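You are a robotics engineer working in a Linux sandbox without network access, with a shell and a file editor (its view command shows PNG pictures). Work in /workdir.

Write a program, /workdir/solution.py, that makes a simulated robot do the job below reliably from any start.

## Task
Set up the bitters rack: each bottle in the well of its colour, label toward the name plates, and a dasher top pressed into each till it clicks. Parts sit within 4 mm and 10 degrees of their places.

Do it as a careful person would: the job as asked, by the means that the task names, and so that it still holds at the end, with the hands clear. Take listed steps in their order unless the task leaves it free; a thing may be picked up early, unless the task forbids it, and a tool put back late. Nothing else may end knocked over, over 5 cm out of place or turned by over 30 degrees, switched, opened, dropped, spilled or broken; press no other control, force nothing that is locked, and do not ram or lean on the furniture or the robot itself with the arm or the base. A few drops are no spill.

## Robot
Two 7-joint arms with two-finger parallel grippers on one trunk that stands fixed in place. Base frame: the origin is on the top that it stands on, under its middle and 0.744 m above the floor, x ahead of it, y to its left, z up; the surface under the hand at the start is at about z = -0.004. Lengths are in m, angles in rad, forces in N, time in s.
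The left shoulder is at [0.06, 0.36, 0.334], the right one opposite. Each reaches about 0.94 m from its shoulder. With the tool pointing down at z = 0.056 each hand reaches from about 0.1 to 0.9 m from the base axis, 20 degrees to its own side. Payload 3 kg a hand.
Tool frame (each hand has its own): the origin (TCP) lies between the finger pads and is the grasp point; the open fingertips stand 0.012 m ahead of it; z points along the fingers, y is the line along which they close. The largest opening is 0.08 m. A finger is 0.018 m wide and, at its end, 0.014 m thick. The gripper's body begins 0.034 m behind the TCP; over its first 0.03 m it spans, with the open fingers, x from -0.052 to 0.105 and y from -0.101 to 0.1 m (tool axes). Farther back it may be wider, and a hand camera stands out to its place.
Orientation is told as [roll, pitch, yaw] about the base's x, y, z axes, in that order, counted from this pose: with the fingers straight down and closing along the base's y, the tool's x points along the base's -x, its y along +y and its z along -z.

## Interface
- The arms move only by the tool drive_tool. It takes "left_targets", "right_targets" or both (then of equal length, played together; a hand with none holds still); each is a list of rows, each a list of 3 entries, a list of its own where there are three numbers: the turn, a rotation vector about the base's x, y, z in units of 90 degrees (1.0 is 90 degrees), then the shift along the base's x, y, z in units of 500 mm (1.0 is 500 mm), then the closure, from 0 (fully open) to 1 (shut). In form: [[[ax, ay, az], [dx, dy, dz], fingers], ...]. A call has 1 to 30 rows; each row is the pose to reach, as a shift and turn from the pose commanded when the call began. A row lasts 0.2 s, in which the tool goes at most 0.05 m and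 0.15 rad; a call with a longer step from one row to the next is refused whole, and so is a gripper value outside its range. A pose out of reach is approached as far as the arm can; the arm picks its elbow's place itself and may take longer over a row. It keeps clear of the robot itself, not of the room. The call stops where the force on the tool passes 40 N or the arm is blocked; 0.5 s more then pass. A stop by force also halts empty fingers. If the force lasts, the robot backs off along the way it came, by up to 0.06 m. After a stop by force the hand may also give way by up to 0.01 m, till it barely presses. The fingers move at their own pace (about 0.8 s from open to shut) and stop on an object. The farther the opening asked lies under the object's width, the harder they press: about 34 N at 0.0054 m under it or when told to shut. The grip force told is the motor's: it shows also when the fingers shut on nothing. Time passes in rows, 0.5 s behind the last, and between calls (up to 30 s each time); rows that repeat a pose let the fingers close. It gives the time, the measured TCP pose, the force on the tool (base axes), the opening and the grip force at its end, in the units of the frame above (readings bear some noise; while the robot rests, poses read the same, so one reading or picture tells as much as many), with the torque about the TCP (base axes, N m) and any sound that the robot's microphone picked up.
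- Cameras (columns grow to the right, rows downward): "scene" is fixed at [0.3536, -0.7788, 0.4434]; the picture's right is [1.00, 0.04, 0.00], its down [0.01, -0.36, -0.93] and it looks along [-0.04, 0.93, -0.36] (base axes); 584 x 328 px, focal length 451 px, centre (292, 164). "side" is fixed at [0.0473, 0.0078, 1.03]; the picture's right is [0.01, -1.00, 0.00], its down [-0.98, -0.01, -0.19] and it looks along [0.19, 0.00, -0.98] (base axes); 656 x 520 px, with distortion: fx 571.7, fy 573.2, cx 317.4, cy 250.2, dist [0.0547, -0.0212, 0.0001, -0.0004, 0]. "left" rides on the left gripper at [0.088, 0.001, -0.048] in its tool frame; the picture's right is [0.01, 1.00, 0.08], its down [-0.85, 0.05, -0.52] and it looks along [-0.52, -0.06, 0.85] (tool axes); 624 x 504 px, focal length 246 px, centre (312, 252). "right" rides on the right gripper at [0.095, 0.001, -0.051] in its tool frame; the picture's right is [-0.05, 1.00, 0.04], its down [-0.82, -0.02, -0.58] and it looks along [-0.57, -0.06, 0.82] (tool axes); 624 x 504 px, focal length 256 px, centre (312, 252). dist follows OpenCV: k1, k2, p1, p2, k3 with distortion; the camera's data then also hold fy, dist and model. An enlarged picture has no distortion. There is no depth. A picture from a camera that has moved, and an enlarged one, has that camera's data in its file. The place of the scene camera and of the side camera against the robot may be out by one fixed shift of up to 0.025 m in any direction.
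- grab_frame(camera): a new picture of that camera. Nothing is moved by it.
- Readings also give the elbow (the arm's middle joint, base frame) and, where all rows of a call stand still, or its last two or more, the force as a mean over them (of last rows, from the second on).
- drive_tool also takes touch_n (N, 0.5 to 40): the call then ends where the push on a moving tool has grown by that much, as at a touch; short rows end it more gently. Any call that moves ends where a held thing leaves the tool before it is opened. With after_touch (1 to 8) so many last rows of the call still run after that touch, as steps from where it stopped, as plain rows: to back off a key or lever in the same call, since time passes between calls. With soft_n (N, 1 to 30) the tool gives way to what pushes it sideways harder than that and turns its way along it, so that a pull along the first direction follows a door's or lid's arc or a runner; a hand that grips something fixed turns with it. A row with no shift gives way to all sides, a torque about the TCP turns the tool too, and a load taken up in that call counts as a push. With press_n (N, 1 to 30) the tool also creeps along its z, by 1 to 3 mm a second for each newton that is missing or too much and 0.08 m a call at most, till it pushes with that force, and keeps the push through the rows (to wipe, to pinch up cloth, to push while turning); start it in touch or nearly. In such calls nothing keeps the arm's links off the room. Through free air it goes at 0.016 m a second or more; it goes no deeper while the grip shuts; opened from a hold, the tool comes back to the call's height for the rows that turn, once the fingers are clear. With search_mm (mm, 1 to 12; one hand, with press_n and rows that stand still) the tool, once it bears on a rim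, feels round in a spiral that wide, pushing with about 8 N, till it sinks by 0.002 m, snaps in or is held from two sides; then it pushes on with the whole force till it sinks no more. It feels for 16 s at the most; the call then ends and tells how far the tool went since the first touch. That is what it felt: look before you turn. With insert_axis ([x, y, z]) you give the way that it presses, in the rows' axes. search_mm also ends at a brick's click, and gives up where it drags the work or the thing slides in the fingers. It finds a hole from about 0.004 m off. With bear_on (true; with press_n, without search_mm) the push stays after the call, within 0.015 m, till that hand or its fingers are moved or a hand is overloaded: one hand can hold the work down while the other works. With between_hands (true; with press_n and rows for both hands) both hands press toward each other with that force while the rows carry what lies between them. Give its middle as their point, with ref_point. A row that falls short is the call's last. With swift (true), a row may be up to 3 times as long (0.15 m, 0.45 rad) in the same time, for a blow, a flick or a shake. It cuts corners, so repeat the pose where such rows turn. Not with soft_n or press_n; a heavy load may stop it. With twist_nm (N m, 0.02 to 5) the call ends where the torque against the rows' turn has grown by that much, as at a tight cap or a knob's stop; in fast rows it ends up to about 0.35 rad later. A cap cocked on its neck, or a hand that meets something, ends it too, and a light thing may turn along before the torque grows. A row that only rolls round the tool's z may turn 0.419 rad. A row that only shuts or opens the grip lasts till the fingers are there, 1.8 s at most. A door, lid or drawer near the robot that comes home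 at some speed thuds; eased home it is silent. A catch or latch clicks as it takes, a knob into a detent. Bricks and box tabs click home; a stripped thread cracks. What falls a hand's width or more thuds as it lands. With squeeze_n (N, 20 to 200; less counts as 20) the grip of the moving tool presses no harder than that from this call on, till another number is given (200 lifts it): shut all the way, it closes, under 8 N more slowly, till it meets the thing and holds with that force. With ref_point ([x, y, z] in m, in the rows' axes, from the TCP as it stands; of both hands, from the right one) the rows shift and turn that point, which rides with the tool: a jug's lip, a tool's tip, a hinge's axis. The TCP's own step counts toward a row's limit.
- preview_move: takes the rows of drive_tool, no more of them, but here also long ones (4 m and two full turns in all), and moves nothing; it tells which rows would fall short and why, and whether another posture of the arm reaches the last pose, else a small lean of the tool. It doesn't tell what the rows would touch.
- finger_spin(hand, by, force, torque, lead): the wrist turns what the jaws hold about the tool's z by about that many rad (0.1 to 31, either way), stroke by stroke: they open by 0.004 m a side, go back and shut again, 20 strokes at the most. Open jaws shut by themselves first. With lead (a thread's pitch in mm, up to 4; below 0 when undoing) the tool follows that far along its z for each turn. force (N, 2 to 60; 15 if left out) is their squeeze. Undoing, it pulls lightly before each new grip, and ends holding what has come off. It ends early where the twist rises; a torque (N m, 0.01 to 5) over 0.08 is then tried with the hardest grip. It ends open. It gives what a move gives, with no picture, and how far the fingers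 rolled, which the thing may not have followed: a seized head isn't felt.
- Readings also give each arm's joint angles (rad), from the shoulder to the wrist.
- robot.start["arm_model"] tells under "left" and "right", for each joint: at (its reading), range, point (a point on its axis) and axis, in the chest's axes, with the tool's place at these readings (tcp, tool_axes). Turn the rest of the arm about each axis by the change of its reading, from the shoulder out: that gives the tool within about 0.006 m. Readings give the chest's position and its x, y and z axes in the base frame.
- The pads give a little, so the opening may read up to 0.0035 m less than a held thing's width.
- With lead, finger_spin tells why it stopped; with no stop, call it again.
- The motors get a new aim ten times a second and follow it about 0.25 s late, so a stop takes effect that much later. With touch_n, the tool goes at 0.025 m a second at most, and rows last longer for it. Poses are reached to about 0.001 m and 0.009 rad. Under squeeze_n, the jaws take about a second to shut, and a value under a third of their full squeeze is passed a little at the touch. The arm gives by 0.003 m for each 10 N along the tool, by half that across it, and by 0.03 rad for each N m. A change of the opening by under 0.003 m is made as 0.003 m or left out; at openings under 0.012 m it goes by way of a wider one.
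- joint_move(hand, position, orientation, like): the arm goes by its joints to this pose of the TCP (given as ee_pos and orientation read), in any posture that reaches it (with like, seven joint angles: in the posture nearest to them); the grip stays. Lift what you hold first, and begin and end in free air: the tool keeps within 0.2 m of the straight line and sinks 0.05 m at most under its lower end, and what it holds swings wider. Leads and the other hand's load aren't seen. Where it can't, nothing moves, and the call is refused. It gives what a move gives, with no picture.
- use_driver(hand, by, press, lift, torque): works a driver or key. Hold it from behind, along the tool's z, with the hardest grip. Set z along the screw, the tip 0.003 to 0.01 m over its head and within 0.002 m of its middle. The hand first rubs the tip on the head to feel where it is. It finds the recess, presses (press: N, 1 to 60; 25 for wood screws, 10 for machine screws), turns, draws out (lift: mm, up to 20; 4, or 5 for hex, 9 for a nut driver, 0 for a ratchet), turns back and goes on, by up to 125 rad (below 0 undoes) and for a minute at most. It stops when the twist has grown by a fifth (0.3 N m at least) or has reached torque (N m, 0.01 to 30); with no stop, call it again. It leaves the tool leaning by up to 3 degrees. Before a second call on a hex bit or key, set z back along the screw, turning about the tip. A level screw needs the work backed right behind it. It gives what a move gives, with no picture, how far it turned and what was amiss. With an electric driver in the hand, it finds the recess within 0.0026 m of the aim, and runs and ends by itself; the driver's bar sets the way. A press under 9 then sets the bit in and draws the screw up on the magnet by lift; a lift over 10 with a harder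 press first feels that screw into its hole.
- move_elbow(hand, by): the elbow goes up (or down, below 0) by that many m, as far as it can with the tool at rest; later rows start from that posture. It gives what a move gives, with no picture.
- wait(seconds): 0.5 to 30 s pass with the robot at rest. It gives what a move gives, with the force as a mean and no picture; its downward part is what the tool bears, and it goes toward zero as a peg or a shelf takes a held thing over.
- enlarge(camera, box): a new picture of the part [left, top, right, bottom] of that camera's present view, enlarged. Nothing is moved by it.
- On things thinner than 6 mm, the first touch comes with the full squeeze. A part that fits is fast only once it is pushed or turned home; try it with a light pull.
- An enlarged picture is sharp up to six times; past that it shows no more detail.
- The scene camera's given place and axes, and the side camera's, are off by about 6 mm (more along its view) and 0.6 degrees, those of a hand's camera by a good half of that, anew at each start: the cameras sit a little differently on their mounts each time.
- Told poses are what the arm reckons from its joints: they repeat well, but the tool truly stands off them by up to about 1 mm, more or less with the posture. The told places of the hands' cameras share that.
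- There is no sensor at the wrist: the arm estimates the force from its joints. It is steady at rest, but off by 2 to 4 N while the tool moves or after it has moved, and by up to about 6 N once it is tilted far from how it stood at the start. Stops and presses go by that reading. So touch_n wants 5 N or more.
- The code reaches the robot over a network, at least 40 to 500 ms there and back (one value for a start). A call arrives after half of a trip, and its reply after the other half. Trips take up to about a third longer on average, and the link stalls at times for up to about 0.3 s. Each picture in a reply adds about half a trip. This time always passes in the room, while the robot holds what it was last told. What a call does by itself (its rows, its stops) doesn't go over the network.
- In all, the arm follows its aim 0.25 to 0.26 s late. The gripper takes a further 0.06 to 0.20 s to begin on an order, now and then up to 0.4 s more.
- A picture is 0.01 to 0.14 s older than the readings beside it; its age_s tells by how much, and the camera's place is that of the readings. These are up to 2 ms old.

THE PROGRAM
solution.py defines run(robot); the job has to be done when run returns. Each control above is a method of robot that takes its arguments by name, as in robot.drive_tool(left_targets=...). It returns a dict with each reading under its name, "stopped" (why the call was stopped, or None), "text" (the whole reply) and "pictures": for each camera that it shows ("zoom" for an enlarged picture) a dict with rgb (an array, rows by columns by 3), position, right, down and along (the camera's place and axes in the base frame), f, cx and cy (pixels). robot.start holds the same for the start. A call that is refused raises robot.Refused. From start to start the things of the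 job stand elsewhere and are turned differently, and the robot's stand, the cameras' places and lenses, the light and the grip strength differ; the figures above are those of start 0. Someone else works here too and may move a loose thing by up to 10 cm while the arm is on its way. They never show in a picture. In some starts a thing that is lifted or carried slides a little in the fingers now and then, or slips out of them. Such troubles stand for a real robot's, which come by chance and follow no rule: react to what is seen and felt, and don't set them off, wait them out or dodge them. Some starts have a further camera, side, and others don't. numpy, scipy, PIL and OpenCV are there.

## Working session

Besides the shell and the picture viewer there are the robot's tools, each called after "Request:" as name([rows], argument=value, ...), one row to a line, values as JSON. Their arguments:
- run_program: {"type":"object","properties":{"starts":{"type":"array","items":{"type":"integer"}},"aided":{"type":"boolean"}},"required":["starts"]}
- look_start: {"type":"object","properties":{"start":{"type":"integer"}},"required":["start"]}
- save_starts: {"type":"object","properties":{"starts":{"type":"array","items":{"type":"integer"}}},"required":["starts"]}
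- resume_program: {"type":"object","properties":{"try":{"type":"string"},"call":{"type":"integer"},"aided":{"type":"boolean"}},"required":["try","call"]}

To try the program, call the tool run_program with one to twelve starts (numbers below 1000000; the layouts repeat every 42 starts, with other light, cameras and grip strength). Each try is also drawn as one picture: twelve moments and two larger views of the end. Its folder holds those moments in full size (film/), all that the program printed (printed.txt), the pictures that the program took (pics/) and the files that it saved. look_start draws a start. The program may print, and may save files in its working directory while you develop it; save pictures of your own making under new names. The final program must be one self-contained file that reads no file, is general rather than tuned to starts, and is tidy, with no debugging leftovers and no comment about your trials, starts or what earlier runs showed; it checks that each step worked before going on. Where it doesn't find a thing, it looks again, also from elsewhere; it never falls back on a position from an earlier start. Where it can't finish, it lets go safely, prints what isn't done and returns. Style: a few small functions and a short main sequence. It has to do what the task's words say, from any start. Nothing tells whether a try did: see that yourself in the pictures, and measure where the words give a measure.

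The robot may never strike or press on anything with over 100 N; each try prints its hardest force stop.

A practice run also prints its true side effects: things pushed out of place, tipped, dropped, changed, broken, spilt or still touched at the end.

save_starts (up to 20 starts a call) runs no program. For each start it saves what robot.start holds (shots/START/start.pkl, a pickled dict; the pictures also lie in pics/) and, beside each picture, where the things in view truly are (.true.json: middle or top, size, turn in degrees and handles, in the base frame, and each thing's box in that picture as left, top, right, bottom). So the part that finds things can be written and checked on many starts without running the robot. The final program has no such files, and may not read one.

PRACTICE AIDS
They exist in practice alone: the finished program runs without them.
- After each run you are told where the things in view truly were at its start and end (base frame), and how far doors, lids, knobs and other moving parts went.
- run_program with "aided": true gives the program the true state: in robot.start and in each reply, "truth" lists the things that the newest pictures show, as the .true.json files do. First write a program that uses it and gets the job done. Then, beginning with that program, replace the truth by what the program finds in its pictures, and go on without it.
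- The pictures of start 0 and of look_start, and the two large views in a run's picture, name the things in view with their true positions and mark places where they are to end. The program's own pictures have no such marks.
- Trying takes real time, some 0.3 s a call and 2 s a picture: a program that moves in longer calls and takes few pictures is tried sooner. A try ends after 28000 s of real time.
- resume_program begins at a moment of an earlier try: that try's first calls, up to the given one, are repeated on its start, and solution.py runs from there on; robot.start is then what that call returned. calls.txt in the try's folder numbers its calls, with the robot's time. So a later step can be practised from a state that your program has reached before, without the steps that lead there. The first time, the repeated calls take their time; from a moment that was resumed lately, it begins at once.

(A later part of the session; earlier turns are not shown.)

```bash
cd /workdir/dev; cat build.sh; wc -l p*.py debug.py; cat p1_geo.py
```

```text
cd /workdir/dev; cat p1_geo.py p2_arm.py p3_plan.py p4_look.py p4_see.py p5_job.py $1 > ../solution.py; python3 -m py_compile ../solution.py; rm -rf ../__pycache__
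  204 p1_geo.py
  215 p2_arm.py
  265 p3_plan.py
  209 p4_look.py
  226 p4_see.py
  243 p5_job.py
   10 pic.py
   21 plotlay.py
   35 probe.py
   51 debug.py
 1479 total
"""Sets up the bitters rack: each bottle into its well, then a dasher top pressed into each.

The hand cameras find the parts by fitting their outlines. A bottle is carried by its neck.
A top is picked with the hand tilted, stood in a neck, and pressed home with the fingertips.
"""
from dataclasses import dataclass, field, replace
from itertools import product

import cv2
import numpy as np
from numpy.linalg import inv, norm
from scipy import ndimage
from scipy.optimize import least_squares, linear_sum_assignment
from scipy.sparse.csgraph import dijkstra
from scipy.spatial.transform import Rotation

X, Y, UP = np.eye(3)
DOWNWARD = np.diag([-1.0, 1.0, -1.0, 1.0])
FLAVOURS = ("orange", "celery", "cherry", "lemon", "lavender")
RNG = np.random.default_rng(0)


class Setback(Exception):
    """A step went otherwise than planned, so the table has to be looked at again."""


# ---------------------------------------------------------------- geometry

def frame(shift=(0, 0, 0), turn=(0, 0, 0)):
    """The pose with this position and this rotation vector."""
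    pose = np.eye(4)
    pose[:3, :3] = Rotation.from_rotvec(turn).as_matrix()
    pose[:3, 3] = shift
    return pose


def pose_with(position, *axes):
    return frame(position, Rotation.from_matrix(np.transpose(axes)).as_rotvec())


def spin(axis, degrees):
    return frame(turn=axis * np.radians(degrees))


def raised(pose, height):
    return frame(UP * height) @ pose


def carried(pose, points):
    """Points given in a pose, or in a stack of poses, as the outer frame has them."""
    return points @ np.swapaxes(pose[..., :3, :3], -1, -2) + pose[..., None, :3, 3]


def turn_between(start, end):
    return Rotation.from_matrix(end[..., :3, :3] @ np.swapaxes(start[..., :3, :3], -1, -2)).as_rotvec()


def lying(position, heading):
    """The pose of a thing on its side: its z points along the heading, its x up."""
    return frame(position, UP * heading) @ spin(Y, 90) @ spin(UP, 180)


def grid(*axes):
    return np.array(list(product(*axes)), float)


class Part:
    """A convex piece, lofted through rounded rectangles (z, half x, half y, radius) in mm."""

    def __init__(self, *sections, at=np.eye(4)):
        sections = np.array(sections) / 1000
        angles = np.radians([quarter + step for quarter in range(0, 360, 90) for step in range(0, 91, 15)])
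        corners = np.repeat([[1, 1], [-1, 1], [-1, -1], [1, -1]], 7, axis=0)
        rings = [np.c_[corners * [hx - r, hy - r] + r * np.c_[np.cos(angles), np.sin(angles)], np.full(28, z)]
                 for z, hx, hy, r in sections]
        self.points = carried(at, np.unique(np.vstack(rings).round(6), axis=0))
        low, high = sections[[0, -1], 0]
        widest = sections[sections[:, 1].argmax()]
        self.half, self.radius = np.r_[widest[1:3], (high - low) / 2], widest[3]
        self.to_middle = inv(at @ frame(UP * (low + high) / 2))

    def distance(self, points):
        """How far the points are from the piece's bounding prism."""
        out = np.maximum(abs(carried(self.to_middle, points)) - self.half + [self.radius, self.radius, 0], 0)
        return np.hypot(np.maximum(np.hypot(out[..., 0], out[..., 1]) - self.radius, 0), out[..., 2])


def turned(*profile, at=np.eye(4)):
    return Part(*[(z, r, r, r) for z, r in profile], at=at)


def slab(half_x, half_y, low, high, at=np.eye(4)):
    return Part((low, half_x, half_y, 0), (high, half_x, half_y, 0), at=at)


# Shapes at their nominal size. Labels and name plates lie toward a shape's -y.
TOP = [turned((-19, 5), (-17.5, 6), (-7.5, 6.4)), turned((-7.5, 10.8), (3, 10.8), (5.5, 4)), turned((4.5, 3.6), (19, 2.2))]
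BOTTLE = [Part((0, 20, 20, 5), (72, 20, 20, 5), (86, 10, 10, 10)), turned((86, 10.2), (104, 10.2))]
RACK = [slab(175, 49, 0, 38)]
PLATES = [slab(27.2, 11, 39.1, 39.3, frame([0.0694 * k, -0.032, 0])) for k in range(-2, 3)]
WELLS = np.array([[0.0694 * k, 0.013, 0.0135] for k in range(-2, 3)])
LEAFLET = [slab(217, 1, 0, 325, spin(X, -32)), slab(100, 50, 0, 150, frame(Y * 0.15))]
BLOCK = [slab(106, 21, 0, 16)]
BLOCK_ON_EDGE = [slab(106, 8, 0, 42)]
COLLAR_RADIUS, SPOUT_TIP, NECK_GRIP, TOP_SEAT = 0.011, 0.019, 0.099, 0.1135
WELL_DEPTH, CORK_DEPTH = 0.025, 0.0105

ROBOT_BODY = [turned((-10, 55), (55, 55)), turned((55, 44), (102, 44)), slab(95, 29, 102, 122, frame(X * -0.025)),
              turned(*[(z, 25) for z in range(0, 901, 100)], at=frame([-0.005, 0, 0.12]) @ spin(Y, -11.5))]
ROBOT_BODY += [part for y in (0.36, -0.36) for part in (
    turned((-10, 70), (60, 70), at=frame([0.06, y, 0])), turned((60, 62), (280, 62), at=frame([0.06, y, 0])),
    slab(88, 92, -10, 20, frame([-0.018, y, 0])), slab(75, 72, 20, 100, frame([-0.01, y, 0])))]
# The robot's own guard keeps the hands this far from the bases of the arms.
GUARDED = [turned((low, radius), (high, radius), at=frame([0.06, y, 0]))
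           for y in (0.36, -0.36) for low, high, radius in ((-10, 190, 86), (15, 170, 97), (32, 150, 106))]
TABLE = [slab(2000, 2000, -100, 0)]
# The hands stay inside these planes (normal, offset), clear of the walls round the table.
ROOM = np.array([(1, 0.2, 0, 0.73), (1, -0.2, 0, 0.73), (0.15, 1, 0, 0.78), (0, -1, 0, 0.85),
                 (-1, 0, 0, 0.15), (0, 0, 1, 0.88)])

# Rough colours, as red, green and blue.
TABLE_TOP, PAPER, DARK_WOOD, PALE_WOOD, BRASS = (78, 88, 100), (200, 190, 172), (98, 64, 42), (205, 155, 105), (135, 95, 38)
LIQUIDS = dict(zip(FLAVOURS, ((195, 118, 52), (140, 152, 68), (160, 58, 56), (192, 166, 78), (106, 72, 124))))
INKS = dict(zip(FLAVOURS, ((215, 120, 35), (75, 155, 80), (200, 65, 58), (205, 180, 40), (120, 72, 165))))
LIQUID, SHOULDER = (Part((low, 20.2, 20.2, 7.4), (70.5, 20.2, 20.2, 7.4), (85, 11, 11, 11)) for low in (6.2, 67))
COLUMN = Part((6.2, 19.6, 19.6, 7), (66, 19.6, 19.6, 7))
BAND = turned((85, 11), (92.7, 11))


@dataclass
class Look:
    """How a part shows in pictures from between two elevations: by its colour, as brighter, or by any contrast."""
    part: Part
    colour: tuple
    shine: float = 0.0
    contrast: float = 0.0
    lowest: float = -90
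    highest: float = 90


@dataclass(eq=False)
class Thing:
    """Something on the table: the room that the hands leave around it, and other poses it may have till it is known."""
    name: str
    parts: list
    pose: np.ndarray
    size: float = 1.0
    margin: float = 0.003
    looks: list = ()
    guesses: list = ()
    known: bool = False

    @property
    def place(self):
        return self.pose[:3, 3]

    @property
    def upright(self):
        return self.pose[2, 2] > 0.9

    def point(self, local):
        return carried(self.pose, np.atleast_2d(local) * self.size).reshape(np.shape(local))

    def distance(self, points):
        local = carried(inv(self.pose), points) / self.size
        return self.size * np.min([part.distance(local) for part in self.parts], axis=0)

    def extent(self):
        return np.vstack([carried(pose, part.points * self.size) for pose in (self.pose, *self.guesses) for part in self.parts])

    def same_place(self, other):
        return norm(self.extent() - other.extent(), axis=1).max() < 0.015


ROBOT, GUARD = Thing("robot", ROBOT_BODY, np.eye(4)), Thing("guard", GUARDED, np.eye(4))


def bottle_at(flavour, pose, size):
    """A bottle. From above, its glass shoulder takes on the colour of the liquid."""
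    looks = [Look(COLUMN, LIQUIDS[flavour], highest=18), Look(LIQUID, LIQUIDS[flavour], lowest=14),
             Look(SHOULDER, LIQUIDS[flavour], shine=0.4, lowest=10), Look(BAND, INKS[flavour])]
    return Thing(f"{flavour} bottle", BOTTLE, pose, size, looks=looks)


def top_at(pose, size):
    looks = [Look(part, BRASS, contrast=0.25, highest=highest) for part, highest in zip(TOP, (45, 90, 90))]
    return Thing("top", TOP, pose, size, looks=looks)


def crowding(centres, radii, things, reach):
    """For each set of spheres, a cost for coming near the things; infinite inside their margins."""
    middle = centres.mean(axis=1)
    bulk = (norm(centres - middle[:, None], axis=2) + radii).max(axis=1)
    cost = np.zeros(len(centres))
    for thing in things:
        near = thing.distance(middle) < bulk + thing.margin + 3 * reach
        cost[near] += gap_cost((thing.distance(centres[near]) - radii).min(axis=1) - thing.margin, reach)
    return cost


def gap_cost(gap, reach):
    return np.where(gap > 0, np.exp(-abs(gap) / reach), np.inf)
```

```bash
cd /workdir/dev; cat p2_arm.py
```

```text
# ---------------------------------------------------------------- the arms

LINK_RADII = np.array([60, 60, 60, 60, 60, 57, 57, 58, 58, 58, 45, 36, 36, 60, 52, 50, 50, 47]) / 1000
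LINK_PLAY = np.array([15] * 13 + [12, 5, 0, 3, 5]) / 1000
PALM = np.array([(x, y, -41, 7) for x in (-14, 0, 14) for y in range(-96, 97, 12)]) / 1000
CASING = np.array([(0, y, -57, 23) for y in range(-80, 81, 20)] + [(0, y, -82, 31) for y in range(-72, 73, 24)]
                  + [(-41, 0, -58, 16), (-41, 0, -73, 16), (45, 0, -90, 12), (70, 0, -78, 14),
                     (30, 60, -125, 32), (0, -82, -115, 25)]) / 1000
FINGER = np.array([(x, y, z, 3) for x in (-6, 0, 6) for y in (3, 11) for z in (-5, 2, 9)]
                  + [(0, 14, -16, 9), (0, 17, -26, 11)]) / 1000


class Arm:
    """One arm: its kinematics, its shape as spheres, and the commands that move it."""

    def __init__(self, robot, name):
        self.robot, self.name, self.side = robot, name, 1 if name == "left" else -1
        self.reading, self.held, self.origin, self.closure = robot.start, None, None, 0.0
        model, chest = robot.start["arm_model"][name], np.array(robot.start["chest position"])
        self.zero, (self.low, self.high) = np.array(model["at"]), np.array(model["range"]).T
        self.points, self.axes = model["point"] + chest, model["axis"] / norm(model["axis"], axis=1)[:, None]
        self.tool = pose_with(model["tcp"] + chest, *model["tool_axes"])
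        self.lens = robot.start["pictures"][name]
        self.mount = inv(self.pose) @ camera_pose(self.lens)
        self.mount_error = np.zeros((2, 3))
        self.aim = self.pose
        self.rest, self.barred, self.snapped = self.joints, [], False

    @property
    def pose(self):
        turn = Rotation.from_euler("xyz", self.reading[self.name + "_orientation"]).as_rotvec()
        return frame(self.reading[self.name + "_ee_pos"], turn) @ DOWNWARD

    @property
    def joints(self):
        return np.array(self.reading[self.name + "_joint angles"])

    @property
    def width(self):
        return self.reading[self.name + "_width"]

    def chain(self, postures):
        """The tool's pose and each joint's point and axis, for each posture."""
        pose = np.tile(np.eye(4), (len(postures), 1, 1))
        step, points, axes = pose.copy(), [], []
        for angle, point, axis in zip((postures - self.zero).T, self.points, self.axes):
            points.append(pose[:, :3] @ np.r_[point, 1])
            axes.append(pose[:, :3, :3] @ axis)
            step[:, :3, :3] = Rotation.from_rotvec(angle[:, None] * axis).as_matrix()
            step[:, :3, 3] = point - step[:, :3, :3] @ point
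            pose = pose @ step
        return pose @ self.tool, np.stack(points, 1), np.stack(axes, 1)

    def solve(self, goals, postures, rounds=30):
        """Postures that reach the goals, found from these seeds, and which of them succeed."""
        middle, half = (self.high + self.low) / 2, (self.high - self.low) / 2
        stops = np.where(half < 2, half - 0.05, np.pi)
        for left in range(rounds, 0, -1):
            pose, points, axes = self.chain(postures)
            error = np.c_[(goals - pose)[:, :3, 3], 0.3 * turn_between(pose, goals)]
            rates = joint_rates(pose, points, axes)
            jacobian = rates.transpose(0, 2, 1)
            ease = -0.15 * (left > 8) * ((postures - middle) / half)[..., None] ** 9
            push = np.linalg.solve(jacobian @ rates + 2e-4 * np.eye(6), error[..., None] - jacobian @ ease)
            step = (rates @ push + ease)[..., 0]
            postures = postures + step / np.maximum(1, abs(step).max(axis=1, keepdims=True) / 0.5)
            postures = middle + np.clip((postures - middle + np.pi) % (2 * np.pi) - np.pi, -stops, stops)
        return postures, (norm(error, axis=1) < 5e-4) & (self.slack(postures) > 0.049)

    def slack(self, postures):
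        return np.minimum(postures - self.low, self.high - postures).min(axis=1)

    def links(self, postures):
        """The tool's poses and the centres of the links' spheres, from the shoulder to the flange."""
        pose, points, axes = self.chain(postures)
        _, shoulder, upper, elbow, _, wrist, flange = points.transpose(1, 0, 2)
        _, lift, _, bend, fore, tilt, _ = axes.transpose(1, 0, 2)
        centres = [shoulder + d * lift for d in (-0.07, 0.07)]
        centres += [shoulder + k * (upper - shoulder) for k in (0.35, 0.55, 0.78)]
        centres += [elbow + d * bend for d in (-0.055, 0.055)]
        centres += [wrist + back * self.side * fore + out * tilt for back, out in (
            (0.33, 0), (0.28, 0), (0.23, 0), (0.18, 0.045), (0.125, 0.08), (0.07, 0.09), (0, 0.07), (0, 0))]
        centres += [flange - back * pose[:, :3, 2] for back in (0.14, 0.09, 0.035)]
        return pose, np.stack(centres, 1)

    def casing(self):
        return np.vstack([CASING, np.r_[self.mount[:3] @ [0, 0, -0.012, 1], 0.024]])

    def hand(self, opening):
        """The hand as spheres (x, y, z, radius) in the tool's frame."""
        finger = FINGER + [0, opening / 2, 0, 0]
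        return np.vstack([PALM, self.casing(), finger, finger * [1, -1, 1, 1]])

    def hand_thing(self):
        """The part of the hand that its own camera sees."""
        parts = [slab(22, 104, -60, -34)]
        for side in (-1, 1):
            parts += [slab(9, 7.5, -8, 12, frame(Y * side * (self.width / 2 + 0.0075))),
                      slab(11, 13, -36, -6, frame(Y * side * (self.width / 2 + 0.016)))]
        return Thing("hand", parts, self.pose)

    def load(self):
        """The held thing where it now is; its own pose is kept in the tool's frame."""
        return replace(self.held, pose=self.pose @ self.held.pose)

    def note(self, reply, goal):
        """Takes in a reply, and makes sure that what was held still is."""
        self.reading = reply
        self.snapped |= "snap" in (reply.get("heard") or "")
        arrived = norm((goal - self.pose)[:3, 3]) < 0.003
        self.aim = goal if arrived and not reply["stopped"] else self.pose
        if self.held and (self.width < 0.002 or "left the tool" in (reply["stopped"] or "")):
            lost, self.held = self.held, None
            lost.pose = self.origin[-1] @ lost.pose
            raise Setback(f"the {lost.name} left the fingers")
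        return arrived

    def trace(self, poses, **options):
        """Takes the tool through the poses; tells whether it got to the last."""
        if len(poses) > 30:
            return self.trace(poses[:30], **options) and self.trace(poses[30:], **options)
        rows = [[(turn_between(self.aim, pose) / (np.pi / 2)).tolist(), (2 * (pose - self.aim)[:3, 3]).tolist(), self.closure]
                for pose in poses]
        return self.note(self.robot.drive_tool(**{self.name + "_targets": rows}, **options), poses[-1])

    def drive(self, goal, step=0.012, **options):
        """Moves the tool straight to the goal; tells whether it got there."""
        shift, turn = (goal - self.aim)[:3, 3], self.aim[:3, :3].T @ turn_between(self.aim, goal)
        count = int(max(norm(shift) / step, norm(turn) / 0.1)) + 1
        return self.trace([frame(shift * k) @ self.aim @ frame(turn=turn * k) for k in np.arange(1, count + 1) / count], **options)

    def grip(self, opening):
        self.closure = 1 - opening / 0.08
        self.trace([self.aim])

    def swing(self, posture):
        """Moves by the joints to the posture, or in rows along the same way if that is refused."""
        way = self.chain(np.linspace(self.joints, posture, int(abs(posture - self.joints).sum() / 0.07) + 3)[1:])[0]
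        angles = Rotation.from_matrix((way[-1] @ DOWNWARD)[:3, :3]).as_euler("xyz")
        try:
            self.note(self.robot.joint_move(hand=self.name, position=way[-1, :3, 3].tolist(),
                                            orientation=angles.tolist(), like=posture.tolist()), way[-1])
        except self.robot.Refused:
            self.trace(way)
        if self.reading["stopped"] or norm((way[-1] - self.pose)[:3, 3]) > 0.01:
            self.barred.append(posture)
            raise Setback(f"the {self.name} arm fell short of its goal")


def joint_rates(pose, points, axes):
    """How each joint shifts and turns the tool."""
    return np.concatenate([np.cross(axes, pose[:, None, :3, 3] - points), 0.3 * axes], 2)


def camera_pose(picture):
    return pose_with(picture["position"], picture["right"], picture["down"], picture["along"])


@dataclass
class World:
    """What is known of the table. Bottles are kept by flavour, and so are the tops that stand in them."""
    arms: list
    fixtures: list
    rack: Thing = None
    flavours: list = FLAVOURS
    bottles: dict = field(default_factory=dict)
    tops: dict = field(default_factory=dict)
    loose_tops: list = field(default_factory=list)
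    racked: set = field(default_factory=set)
    clicked: set = field(default_factory=set)

    @property
    def height(self):
        return self.rack.place[2] if self.rack else 0.0

    @property
    def size(self):
        return self.rack.size if self.rack else 1.0

    @property
    def untopped(self):
        return [flavour for flavour in self.flavours if flavour not in self.tops]

    def well(self, flavour):
        """Where that bottle is to stand."""
        return self.rack.pose @ frame(WELLS[self.flavours.index(flavour)] * self.size)

    def seat(self, flavour):
        """Where a top stands in that bottle."""
        return self.bottles[flavour].pose @ frame(UP * TOP_SEAT * self.size)

    def follow_rack(self):
        """Puts what stands in the rack where the rack now is."""
        for flavour in self.racked:
            self.bottles[flavour].pose = self.well(flavour)
        for flavour, top in self.tops.items():
            top.pose = self.seat(flavour)

    def forget(self, thing):
        """Strikes a thing that is not where it was thought to be from what has been found and done."""
        self.racked = {flavour for flavour in self.racked if self.bottles[flavour] is not thing}
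        self.tops = {flavour: top for flavour, top in self.tops.items() if top is not thing and flavour in self.racked}
        self.loose_tops = [top for top in self.loose_tops if top is not thing]
        self.clicked &= set(self.tops)

    def things(self):
        things = self.rack, *self.fixtures, *self.bottles.values(), *self.tops.values(), *self.loose_tops
        return [thing for thing in things if thing]

    def obstacles(self, but=None):
        skipped = [but] + [arm.held for arm in self.arms]
        table = Thing("table", TABLE, frame(UP * self.height), margin=0.001)
        return [thing for thing in self.things() if thing not in skipped] + [ROBOT, GUARD, table]
```

```bash
cd /workdir/dev; cat p3_plan.py
```

```text
# ---------------------------------------------------------------- planning

HOVER = 0.045


def posture_cost(world, arm, postures, things, other_at_rest=True):
    """A cost for links near things, near the other arm, or near each other."""
    pose, links = arm.links(postures)
    other = next(each for each in world.arms if each is not arm)
    other_pose, other_links = other.links((other.rest if other_at_rest else other.joints)[None])
    mine = np.concatenate([links, carried(pose, arm.casing()[:, :3])], 1)
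    theirs = np.concatenate([other_links, carried(other_pose, other.casing()[:, :3])], 1)
    radii = np.r_[LINK_RADII, arm.casing()[:, 3]]

    def gap(first, spheres, second):
        apart = norm(mine[:, first, None] - spheres[:, None, second], axis=3)
        return (apart - radii[first, None] - radii[second]).min(axis=(1, 2))

    return (crowding(links[:, 4:], (LINK_RADII + LINK_PLAY)[4:], things, 0.025)
            + 2 * gap_cost(gap(slice(4, None), theirs, slice(None)) - 0.035, 0.03)
            + gap_cost((ROOM[:, 3] - mine[:, 13:] @ ROOM[:, :3].T - radii[13:, None]).min(axis=(1, 2)), 0.02)
            + sum(5 * np.exp(-norm(postures - barred, axis=1) / 0.3) for barred in arm.barred)
            + gap_cost(gap(slice(13, None), mine, slice(0, 5)) - 0.015, 0.015)
            + gap_cost(gap(slice(18, None), mine, slice(7, 13)) - 0.005, 0.01))


def reach(world, arm, goals, hovers, costs, things, opening=0.08, room=0.008):
    """For each tool pose, entered from its hover: what that costs, and the best posture at the hover."""
    hand = arm.hand(opening)
    for poses, weight in ((goals, 2.5), (hovers, 0.5)):
        costs = costs + weight * crowding(carried(poses, hand[:, :3]), hand[:, 3], things, room)
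    best = np.argsort(costs - RNG.exponential(1.0, len(goals)))[:min(120, np.isfinite(costs).sum())]
    result, postures = np.full(len(goals), np.inf), np.zeros((len(goals), 7))
    if len(best) == 0:
        return result, postures
    index = np.repeat(best, min(80, 1800 // len(best)))
    seeds = RNG.uniform([-1, -0.6, -1, 1.6, -1.5, 0.2, -3.6], [1, 0.9, 1, 2.7, 1.5, 1.9, 2.0], (len(index), 7))
    wrists = goals[index, :3] @ [0, 0, -0.2, 1] - arm.points[0]
    seeds[:, 0] += np.arctan2(wrists[:, 1], wrists[:, 0]) * arm.axes[0, 2]
    low, solved = arm.solve(goals[index], seeds)
    high, lifted = arm.solve(hovers[index], low, rounds=5)
    for k, cost in zip(*rate_postures(world, arm, low, high, solved & lifted, things)):
        if costs[index[k]] + cost < result[index[k]]:
            result[index[k]], postures[index[k]] = costs[index[k]] + cost, high[k]
    return result, postures


def rate_postures(world, arm, low, high, solved, things):
    """Prefers postures with room, that move freely, with the elbow up, on the arm's own side and near the present one."""
    usable = np.flatnonzero(solved & (abs(high - low).max(axis=1) < 0.45))
    if len(usable) == 0:
        return [], []
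    low, high = low[usable], high[usable]
    pose, points, axes = arm.chain(low)
    freedom = np.linalg.svd(joint_rates(pose, points, axes), compute_uv=False)[:, -1]
    cost = posture_cost(world, arm, low, things) + posture_cost(world, arm, high, things)
    cost += 2 * np.exp(-np.minimum(arm.slack(low), arm.slack(high)) / 0.12) + 2 * abs(high - low).max(axis=1)
    cost += 4 * gap_cost(freedom - 0.02, 0.025) + 0.08 * low[:, 4] ** 4
    cost += 2 * (0.66 - points[:, 3, 2]) + 2 * np.maximum(-arm.side * points[:, 5, 1], 0)
    return usable, cost + 0.1 * norm(high - arm.joints, axis=1)


def best_posture(world, arms, goals, hovers, costs=0.0, opening=0.08):
    """The arm that best reaches one of the goals, its posture at the hover, and which goal that is."""
    choices = [(*reach(world, arm, goals, hovers, costs, world.obstacles(), opening), arm) for arm in arms]
    costs, postures, arm = min(choices, key=lambda choice: choice[0].min())
    if np.isinf(costs.min()):
        raise Setback("no posture of the arm reaches there")
    return arm, postures[costs.argmin()], costs.argmin()


def passing_cost(world, arm, postures, spheres, things):
    near = crowding(carried(arm.chain(postures)[0], spheres[:, :3]), spheres[:, 3], things, 0.025)
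    return 12 * near + 3 * posture_cost(world, arm, postures, things, False)


def leg_cost(world, arm, start, end, spheres, things):
    """What a straight move of the joints costs: its length, weighted by how near it passes things."""
    length = abs(end - start).max()
    postures = np.linspace(start, end, int(length / 0.06) + 4)[1:-1]
    return 0.3 + length * (1 + passing_cost(world, arm, postures, spheres, things).mean())


def moving_spheres(arm):
    """The hand and what it holds."""
    spheres = arm.hand(arm.width)
    if arm.held:
        load = arm.held.point(np.vstack([part.points[::3] for part in arm.held.parts]))
        spheres = np.vstack([spheres, np.c_[load, np.full(len(load), 0.004)]])
    return spheres


def route(world, arm, goal):
    """Postures that lead clear of everything to the goal, over raised and, if need be, random ones."""
    spheres, ends = moving_spheres(arm), np.array([arm.joints, goal])
    nodes, at_ends = list(ends), carried(arm.chain(ends)[0], spheres[:, :3])
    things = [replace(thing, margin=min(thing.margin, (thing.distance(at_ends) - spheres[:, 3]).min() - 0.001))
              for thing in world.obstacles()]
    for height in (0.06, 0.14, 0.26):
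        postures, solved = arm.solve(raised(arm.chain(ends)[0], height), ends, rounds=14)
        nodes += list(postures[solved])
    costs = np.zeros((80, 80))
    for _ in range(4):
        for i, j in zip(*np.triu_indices(len(nodes), 1)):
            costs[i, j] = costs[i, j] or leg_cost(world, arm, nodes[i], nodes[j], spheres, things)
        total, before = dijkstra(costs, directed=False, indices=0, return_predecessors=True)
        if np.isfinite(total[1]):
            path = [1]
            while before[path[0]] != 0:
                path.insert(0, before[path[0]])
            return [nodes[k] for k in path]
        for bias, scatter in (([1, 1, 1], 0.4), ([6, 0.3, 1], 0.2), ([0.3, 6, 1], 0.2)):
            spare = RNG.dirichlet(bias, 100) @ [*ends, arm.rest] + RNG.normal(0, scatter, (100, 7))
            spare = spare[arm.slack(spare) > 0.05]
            nodes += list(spare[np.argsort(passing_cost(world, arm, spare, spheres, things))[:4]])
    arm.barred.append(goal)
    raise Setback(f"the {arm.name} arm has no clear way")


def follow(arm, posture):
    """Swings to the posture, in pieces short enough for the tool to go nearly straight."""
    way = arm.chain(np.linspace(arm.joints, posture, 9))[0][:, :3, 3]
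    bulge = norm(way - np.linspace(way[0], way[-1], 9), axis=1).max()
    if bulge > 0.1 or way[:, 2].min() < way[[0, -1], 2].min() - 0.025 or abs(posture - arm.joints).max() > 2.8:
        follow(arm, (arm.joints + posture) / 2)
        follow(arm, posture)
    else:
        arm.swing(posture)


def travel(world, arm, goal):
    """Takes the arm to a posture, after sending the other one to its rest."""
    for mover in sorted(world.arms, key=lambda each: each is arm):
        target = goal if mover is arm else mover.rest
        if abs(mover.joints - target).max() > (0.01 if mover is arm else 0.2):
            for posture in route(world, mover, target):
                follow(mover, posture)


@dataclass
class Grips:
    """Ways to hold a thing: the tool's poses and their hovers in the thing's frame, and their costs."""
    poses: np.ndarray
    hovers: np.ndarray
    costs: np.ndarray
    opening: float


@dataclass
class Pick:
    """How one hand picks a thing up, so that it can also put it where it belongs."""
    cost: float
    thing: Thing
    arm: Arm
    grip: np.ndarray
    hover: np.ndarray
    opening: float
    posture: np.ndarray
    places: np.ndarray
    place_costs: np.ndarray


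def cheapest(picks):
    return min((pick for pick in picks if pick and np.isfinite(pick.cost)), key=lambda pick: pick.cost, default=None)


def plan_pick(world, thing, families, places=(), place_costs=0.0):
    """The best pick with one of the grips that also reaches one of the places, if any are given; or None."""
    things, picks = world.obstacles(but=thing), []
    for arm, grips in product(world.arms, families):
        costs, postures = reach(world, arm, thing.pose @ grips.poses, thing.pose @ grips.hovers,
                                grips.costs, things, grips.opening)
        usable = np.argsort(costs)[:min(np.isfinite(costs).sum(), 3 + 1500 // (1 + len(places)))]
        if len(usable) == 0:
            continue
        costs = costs[usable, None]
        if len(places):
            goals = (np.array(places) @ grips.poses[usable, None]).reshape(-1, 4, 4)
            costs = (costs + np.zeros(len(places)) + place_costs).ravel()
            costs = reach(world, arm, goals, raised(goals, HOVER), costs, things, grips.opening)[0]
        k = usable[costs.reshape(len(usable), -1).min(axis=1).argmin()]
        picks.append(Pick(costs.min(), thing, arm, grips.poses[k], grips.hovers[k], grips.opening, postures[k], places, place_costs))
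    return cheapest(picks)


def neck_grips(bottle):
    """Grips round a bottle's neck, from any side; the straighter the better."""
    ways = grid(range(0, 360, 15), (-50, -30, -15, 0, 15, 30, 45))
    poses = np.array([frame(UP * (NECK_GRIP * bottle.size + abs(tilt) * 5e-5)) @ spin(UP, turn) @ spin(Y, tilt) @ DOWNWARD
                      for turn, tilt in ways])
    return Grips(poses, frame(bottle.pose[2, :3] * HOVER) @ poses, abs(ways[:, 1]) / 20, 0.042)


def grips_from_above(thing, ways, costs, width, sink):
    """Grips on a lying thing, each (turn, tilt, shift toward the wrist), with the fingertips `sink` below its middle."""
    level = inv(thing.pose) @ lying(thing.place, np.arctan2(thing.pose[1, 2], thing.pose[0, 2]))
    poses, tips = [], grid((-0.009, 0.009), [0], [0.012])
    for turn, tilt, shift in ways:
        pose = spin(X, turn) @ frame(UP * shift * thing.size) @ spin(Y, 90 - tilt) @ spin(X, 180)
        poses.append(level @ frame(-X * (sink * thing.size + carried(pose, tips)[:, 0].min())) @ pose)
    return Grips(np.array(poses), poses @ frame(-UP * HOVER), costs, width * thing.size + 0.011)


def body_grips(bottle):
    """Grips across a fallen bottle. Those that lean toward its neck can stand it up."""
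    ways = grid((0, 180), (-15, 0, 12, 24, 35), [0.055])
    ways[:, 2] *= np.cos(np.radians(ways[:, 0]))
    return grips_from_above(bottle, ways, ways[:, 0] / 180, 0.055, 0.012)


def setting_grips(top):
    """Grips on the collar, leaning so far toward the spout that the top can be stood in a neck."""
    ways = grid([0], (45, 37, 28), [0.0025])
    return grips_from_above(top, ways, (45 - ways[:, 1]) / 30, 2 * COLLAR_RADIUS, 0.0077)


def shifting_grips(top):
    """Grips for laying a top elsewhere: best across its collar, else from end to end, slantwise or by one end."""
    ways = grid(range(0, 360, 15), (-15, -8, 0, 10, 20, 30, 38, 45), (0, -0.017, 0.017))
    slant, tilt, shift = abs((ways[:, 0] + 90) % 180 - 90), ways[:, 1], ways[:, 2]
    costs = np.interp(slant, [0, 30, 60, 90], [0, 2.5, 2.5, 1]) + abs(tilt) / 90 + 3 * (shift != 0)
    usable = (shift == 0) | (slant <= 45) & (tilt * shift >= 0)
    return [grips_from_above(top, ways[usable & kind], costs[usable & kind], width, 0.0077)
            for kind, width in ((slant < 20, 2 * COLLAR_RADIUS), (slant > 20, 2 * SPOUT_TIP))]


def seats(world):
    """The flavours, poses and costs of the ways a top can stand in a bottle; middle ones first, while there is room."""
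    return zip(*[(flavour, world.seat(flavour) @ spin(UP, turn), 0.5 * abs(world.flavours.index(flavour) - 2))
                 for flavour in world.untopped for turn in range(0, 360, 10)])


def free_places(world, thing, room):
    """Poses on the table, turned at random, with that much room around them."""
    places = grid(np.arange(0.16, 0.46, 0.03), np.arange(-0.42, 0.43, 0.03), [world.height])
    gaps = [other.distance(places) for other in world.obstacles(but=thing) if other.parts is not TABLE]
    return np.array([frame(place, UP * heading) for place in places[np.min(gaps, axis=0) > room]
                     for heading in RNG.uniform(0, 2 * np.pi, 5)])


def handy_spots(world, top):
    """Poses on the free table, with costs, from which a top can be set into a bottle once all are racked."""
    spots = free_places(world, top, 0.045) @ lying(UP * COLLAR_RADIUS * top.size, 0)
    world = filled(world)
    things, grips = world.obstacles(but=top), setting_grips(top)
    goals, costs = np.array(list(seats(world))[1]) @ grips.poses[0], np.inf
    for arm in world.arms:
        setting = reach(world, arm, goals, raised(goals, HOVER), 0, things, grips.opening)[0].min()
        picking = reach(world, arm, spots @ grips.poses[0], spots @ grips.hovers[0], 0, things, room=0.02)[0]
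        costs = np.minimum(costs, setting + picking)
    return spots[np.isfinite(costs)], costs[np.isfinite(costs)]


def filled(world):
    """The world as it will be with every bottle in its well."""
    return replace(world, bottles={key: replace(bottle, pose=world.well(key)) for key, bottle in world.bottles.items()})


def lookout(arm, eye, target, across):
    """The tool's pose that puts its camera at the eye, looking at the target, the picture's right near `across`."""
    along = (np.array(target) - eye) / norm(np.array(target) - eye)
    down = np.cross(along, across) / norm(np.cross(along, across))
    return pose_with(eye, np.cross(down, along), down, along) @ spin(X, -10) @ inv(arm.mount)
```

```bash
cd /workdir/dev; cat p4_look.py
```

```text
# ---------------------------------------------------------------- pictures

def tones(rgb):
    """Colours as a point in the colour wheel and the logarithm of their brightness."""
    rgb = np.float32(rgb) + 8
    bright = rgb.max(axis=-1, keepdims=True)
    return np.concatenate([rgb / bright @ np.float32([[1, 0], [-0.5, 0.866], [-0.5, -0.866]]), np.log(bright)], -1)


def unlike(seen, colour):
    """How far the tones are from the colour, which may be somewhat paler or deeper."""
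    hue = tones(colour)[:2]
    depth = np.clip(seen[..., :2] @ hue / (hue @ hue), 0.85, 1.3)
    return norm(seen[..., :2] - depth[..., None] * hue, axis=-1)


class View:
    """A picture from a hand's camera."""

    def __init__(self, arm, picture):
        self.arm, self.told, self.rgb = arm, camera_pose(picture), picture["rgb"]
        self.focal, self.centre = picture["f"], np.array([picture["cx"], picture["cy"]]) - 0.5
        self.tones = tones(cv2.GaussianBlur(np.float32(self.rgb), (0, 0), 0.6))
        self.hand = arm.hand_thing()

    def local(self, points):
        return carried(inv(self.told @ frame(*self.arm.mount_error)), points)

    def project(self, points):
        local = self.local(points)
        return self.centre + self.focal * local[..., :2] / np.maximum(local[..., 2:], 1e-3)

    def sample(self, pixels):
        """The tones at rows of pixels; not a number where they are hidden or outside the picture."""
        return cv2.remap(self.tones, np.float32(pixels), None, cv2.INTER_LINEAR, borderValue=(np.nan,) * 3)

    def hide(self, things, border=0.002):
        for thing in things:
            for part in thing.parts:
                points = thing.point(part.points + border * np.sign(part.points - part.points.mean(axis=0)))
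                pixels = self.project(points[self.local(points)[:, 2] > 0.01])
                if len(pixels):
                    cv2.fillConvexPoly(self.tones, cv2.convexHull(np.int32(pixels.round())), (np.nan,) * 3)
        return self


def wide_view(arm):
    return View(arm, arm.robot.grab_frame(camera=arm.name)["pictures"][arm.name])


def close_view(arm, points, border=12):
    """An enlarged picture of the part of the view that holds the points."""
    lens, size = arm.lens, np.array(arm.lens["rgb"].shape[1::-1])
    local = carried(inv(arm.pose @ arm.mount @ frame(*arm.mount_error)), points)
    pixels = [lens["cx"], lens["cy"]] + lens["f"] * local[:, :2] / np.maximum(local[:, 2:], 1e-3)
    half = size * np.clip(((np.ptp(pixels, axis=0) / 2 + border) / size).max(), 1 / 12, 0.49)
    middle = np.clip((pixels.min(axis=0) + pixels.max(axis=0)) / 2, half, size - half)
    box = np.r_[middle - half, middle + half].astype(int).tolist()
    return View(arm, arm.robot.enlarge(camera=arm.name, box=box)["pictures"]["zoom"])


def view_of(world, arm, thing):
    """A close view of the thing, with all that may stand in front of it hidden."""
    view = close_view(arm, thing.extent())
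    eye = view.told[None, :3, 3]
    nearer = [other for other in world.things() if other.looks and other is not world.rack and other is not thing
              and (thing is world.rack or other.distance(eye) < thing.distance(eye))]
    return view.hide([view.hand] + [arm.load() if other is arm.held else other for other in nearer])


def aim_camera(world, arms, thing, target, eyes, costs, heading=None):
    """Takes a camera to the best of the eyes from which nothing hides the target; returns its arm."""
    sights = target + (eyes - target)[:, None] * np.linspace(0.1, 0.9, 20)[:, None]
    opaque = [other for other in world.obstacles(but=thing) if other is not GUARD]
    costs = costs + np.minimum(4 * crowding(sights, 0.0, opaque, 0.015), 6) + 20 * np.maximum(0.16 - eyes[:, 0], 0)
    turns, choices = np.arange(0, 360, 30), []
    costs = costs[:, None] + (0 * turns if heading is None else 6 - 6 * np.cos(np.radians(turns - heading)))
    for arm in arms:
        goals = np.array([lookout(arm, eye, target, spin(UP, turn)[:3, 1]) for eye in eyes for turn in turns])
        totals, postures = reach(world, arm, goals, goals, costs.ravel(), world.obstacles(), room=0.03)
        choices.append((totals.min(), arm, postures[totals.argmin()]))
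    cost, arm, posture = min(choices, key=lambda choice: choice[0])
    if np.isinf(cost):
        raise Setback(f"no camera gets near the {thing.name}")
    travel(world, arm, posture)
    return arm


def dome(target, distance, azimuths, leans):
    """Points at a distance above a target, at these azimuths and leans from the vertical, in degrees."""
    return np.array([target + distance * (spin(UP, azimuth) @ spin(Y, lean))[:3, 2]
                     for azimuth, lean in product(azimuths, leans)])


# ---------------------------------------------------------------- fitting outlines

ON_TABLE = np.array([0.01, 0.01, 0, 0, 0, 0.5])
NUDGED = np.array([0.001, 0.001, 0, 0, 0, 0.005])
HELD = np.array([0.0004, 0.0003, 0.0004, 0.002, 0.003, 0.02])
SLID = np.array([0.0006, 0.0003, 0.0006, 0.002, 0.05, 0.05])
SPANS = 0.008, 0.005, 0.003, 0.002
CONVINCING = 0.3


def outline(view, thing, part):
    """Points spread evenly along the part's outline, in the thing's frame, and the outline's normals in the picture."""
    pixels, depths = view.project(thing.point(part.points)), abs(view.local(thing.point(part.points))[:, 2])
    corners = cv2.convexHull(np.float32(pixels), returnPoints=False)[:, 0]
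    corners = np.r_[corners, corners[0]]
    lengths = np.r_[0, np.cumsum(norm(np.diff(pixels[corners], axis=0), axis=1) * depths[corners[1:]] / view.focal)]
    share, side = np.modf(np.interp(np.arange(0, lengths[-1] - 1e-6, lengths[-1] ** 0.5 / 130), lengths, range(len(lengths))))
    first, second = corners[side.astype(int)], corners[side.astype(int) + 1]
    normals = (pixels[second] - pixels[first]) @ [[0, -1], [1, 0]]
    points = part.points[first] + share[:, None] * (part.points[second] - part.points[first])
    return points, normals / norm(normals, axis=1, keepdims=True)


def find_edges(view, thing, span):
    """For the outline's points in sight: they, their normals, the pixels near by where the part ends, and how sharply."""
    found, kernel = [], np.sin(np.arange(-6, 7) * np.pi / 7) / 4.4
    for look in thing.looks:
        sight = view.told[:3, 3] - thing.point(look.part.points.mean(axis=0))
        if not look.lowest <= np.degrees(np.arcsin(0.999 * sight @ thing.pose[:3, 2] / norm(sight))) <= look.highest:
            continue
        points, normals = outline(view, thing, look.part)
        reach_px = np.maximum(span * view.focal / view.local(thing.point(points))[:, 2:], 2.0)
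        lines = view.project(thing.point(points))[:, None] + (reach_px * normals)[:, None] * np.linspace(-1.3, 1.3, 53)[:, None]
        seen = view.sample(lines)
        hue, light = ndimage.correlate1d([unlike(seen, look.colour), seen[..., 2]], kernel)
        step = hue - look.shine * light + look.contrast * np.minimum(abs(light), 0.5)
        best = 6 + np.nan_to_num(step * np.hanning(73)[10:-10] ** 0.5)[:, 6:-6].argmax(axis=1)
        keep = np.flatnonzero(np.isfinite(step[:, 26]))
        found.append((points[keep], normals[keep], lines[keep, best[keep]], np.nan_to_num(step[keep, best[keep]])))
    points, normals, pixels, steps = map(np.concatenate, zip(*found))
    return points, normals, pixels, np.clip((steps - 0.02) / 0.1, 0, 1)


def misses(view, thing, points, normals, pixels, _):
    """How far the outline's points are from their edges, in m."""
    places = thing.point(points)
    return ((view.project(places) - pixels) * normals).sum(axis=1) * view.local(places)[:, 2] / view.focal


def agreement(view, thing):
    """The share of the thing's outline that the picture bears out; not a number if too little is in sight."""
    edges = find_edges(view, thing, 0.0025)
    return np.mean(edges[3] * (abs(misses(view, thing, *edges)) < 0.001)) if len(edges[3]) > 25 else np.nan


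def settle(views, thing, adjust, count, spans):
    """Finds the `count` numbers, each of about unit size, with which `adjust` lays the outline on the pictures' edges."""
    def residuals(trial):
        adjust(trial)
        off = np.concatenate([misses(view, thing, *found) for view, found in zip(views, edges)]) / (0.3 * span)
        return np.r_[np.concatenate([found[3] for found in edges]) * np.sign(off) * np.log1p(off ** 2) ** 0.5, trial]

    values = np.zeros(count)
    for span in spans:
        edges = [find_edges(view, thing, span) for view in views]
        values = least_squares(residuals, values, method="lm", ftol=1e-3).x
        adjust(values)


def fit(view, thing, spread, axes, spans):
    """A copy of the thing, shifted and turned by about the spread in those axes to match the picture."""
    def adjust(values):
        moved.pose = axes @ frame(*(values * spread).reshape(2, 3)) @ inv(axes) @ thing.pose

    moved = replace(thing)
    settle([view], moved, adjust, 6, spans)
    return moved


def locate(view, thing, poses=(), spread=ON_TABLE, axes=None):
    """Gives the thing the best pose that a fit from its own or one of the poses finds; returns how well that agrees."""
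    fits = [fit(view, replace(thing, pose=pose), spread, frame(pose[:3, 3]) if axes is None else axes, SPANS[first:])
            for pose in (thing.pose, *poses) for first in (0, 2)]
    scores = [agreement(view, each) for each in fits]
    best = np.nan_to_num(scores).argmax()
    if scores[best] > CONVINCING:
        thing.pose = fits[best].pose
    return scores[best]


def calibrate(world, views):
    """Finds how the cameras sit on their brackets, together with the rack's pose and size."""
    def adjust(values):
        for arm, error in zip(world.arms, values[:12].reshape(2, 2, 3)):
            arm.mount_error = error * [[0.004], [0.006]]
        rack.pose, rack.size = start @ frame(values[12:15] * 0.01, UP * values[15] * 0.05), size + 0.04 * values[16]

    rack, start, size = world.rack, world.rack.pose, world.rack.size
    settle(views, rack, adjust, 17, (0.012, 0.009, 0.006, 0.004, 0.003, 0.003))
    rack.known = True


def label_ink(view, bottle):
    """For each of the bottle's four faces, the share of fine dark print; not a number if it is out of sight."""
    patch, shares = grid(np.arange(-24, 24) / 2000, [-0.0205], np.arange(78, 128) / 2000), []
    for turn in range(0, 360, 90):
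        face = replace(bottle, pose=bottle.pose @ spin(UP, turn))
        bright = view.sample(view.project(face.point(patch)).reshape(48, -1, 2))[..., 2]
        paper = np.minimum(ndimage.grey_closing(bright, (1, 13)), ndimage.grey_closing(bright, (13, 1)))
        sight = view.told[:3, 3] - face.point(patch.mean(axis=0))
        faced = -face.pose[:3, 1] @ sight > 0.2 * norm(sight) and np.isfinite(bright).all()
        shares.append(np.mean(paper - bright > 0.06) if faced else np.nan)
    return np.array(shares)
```

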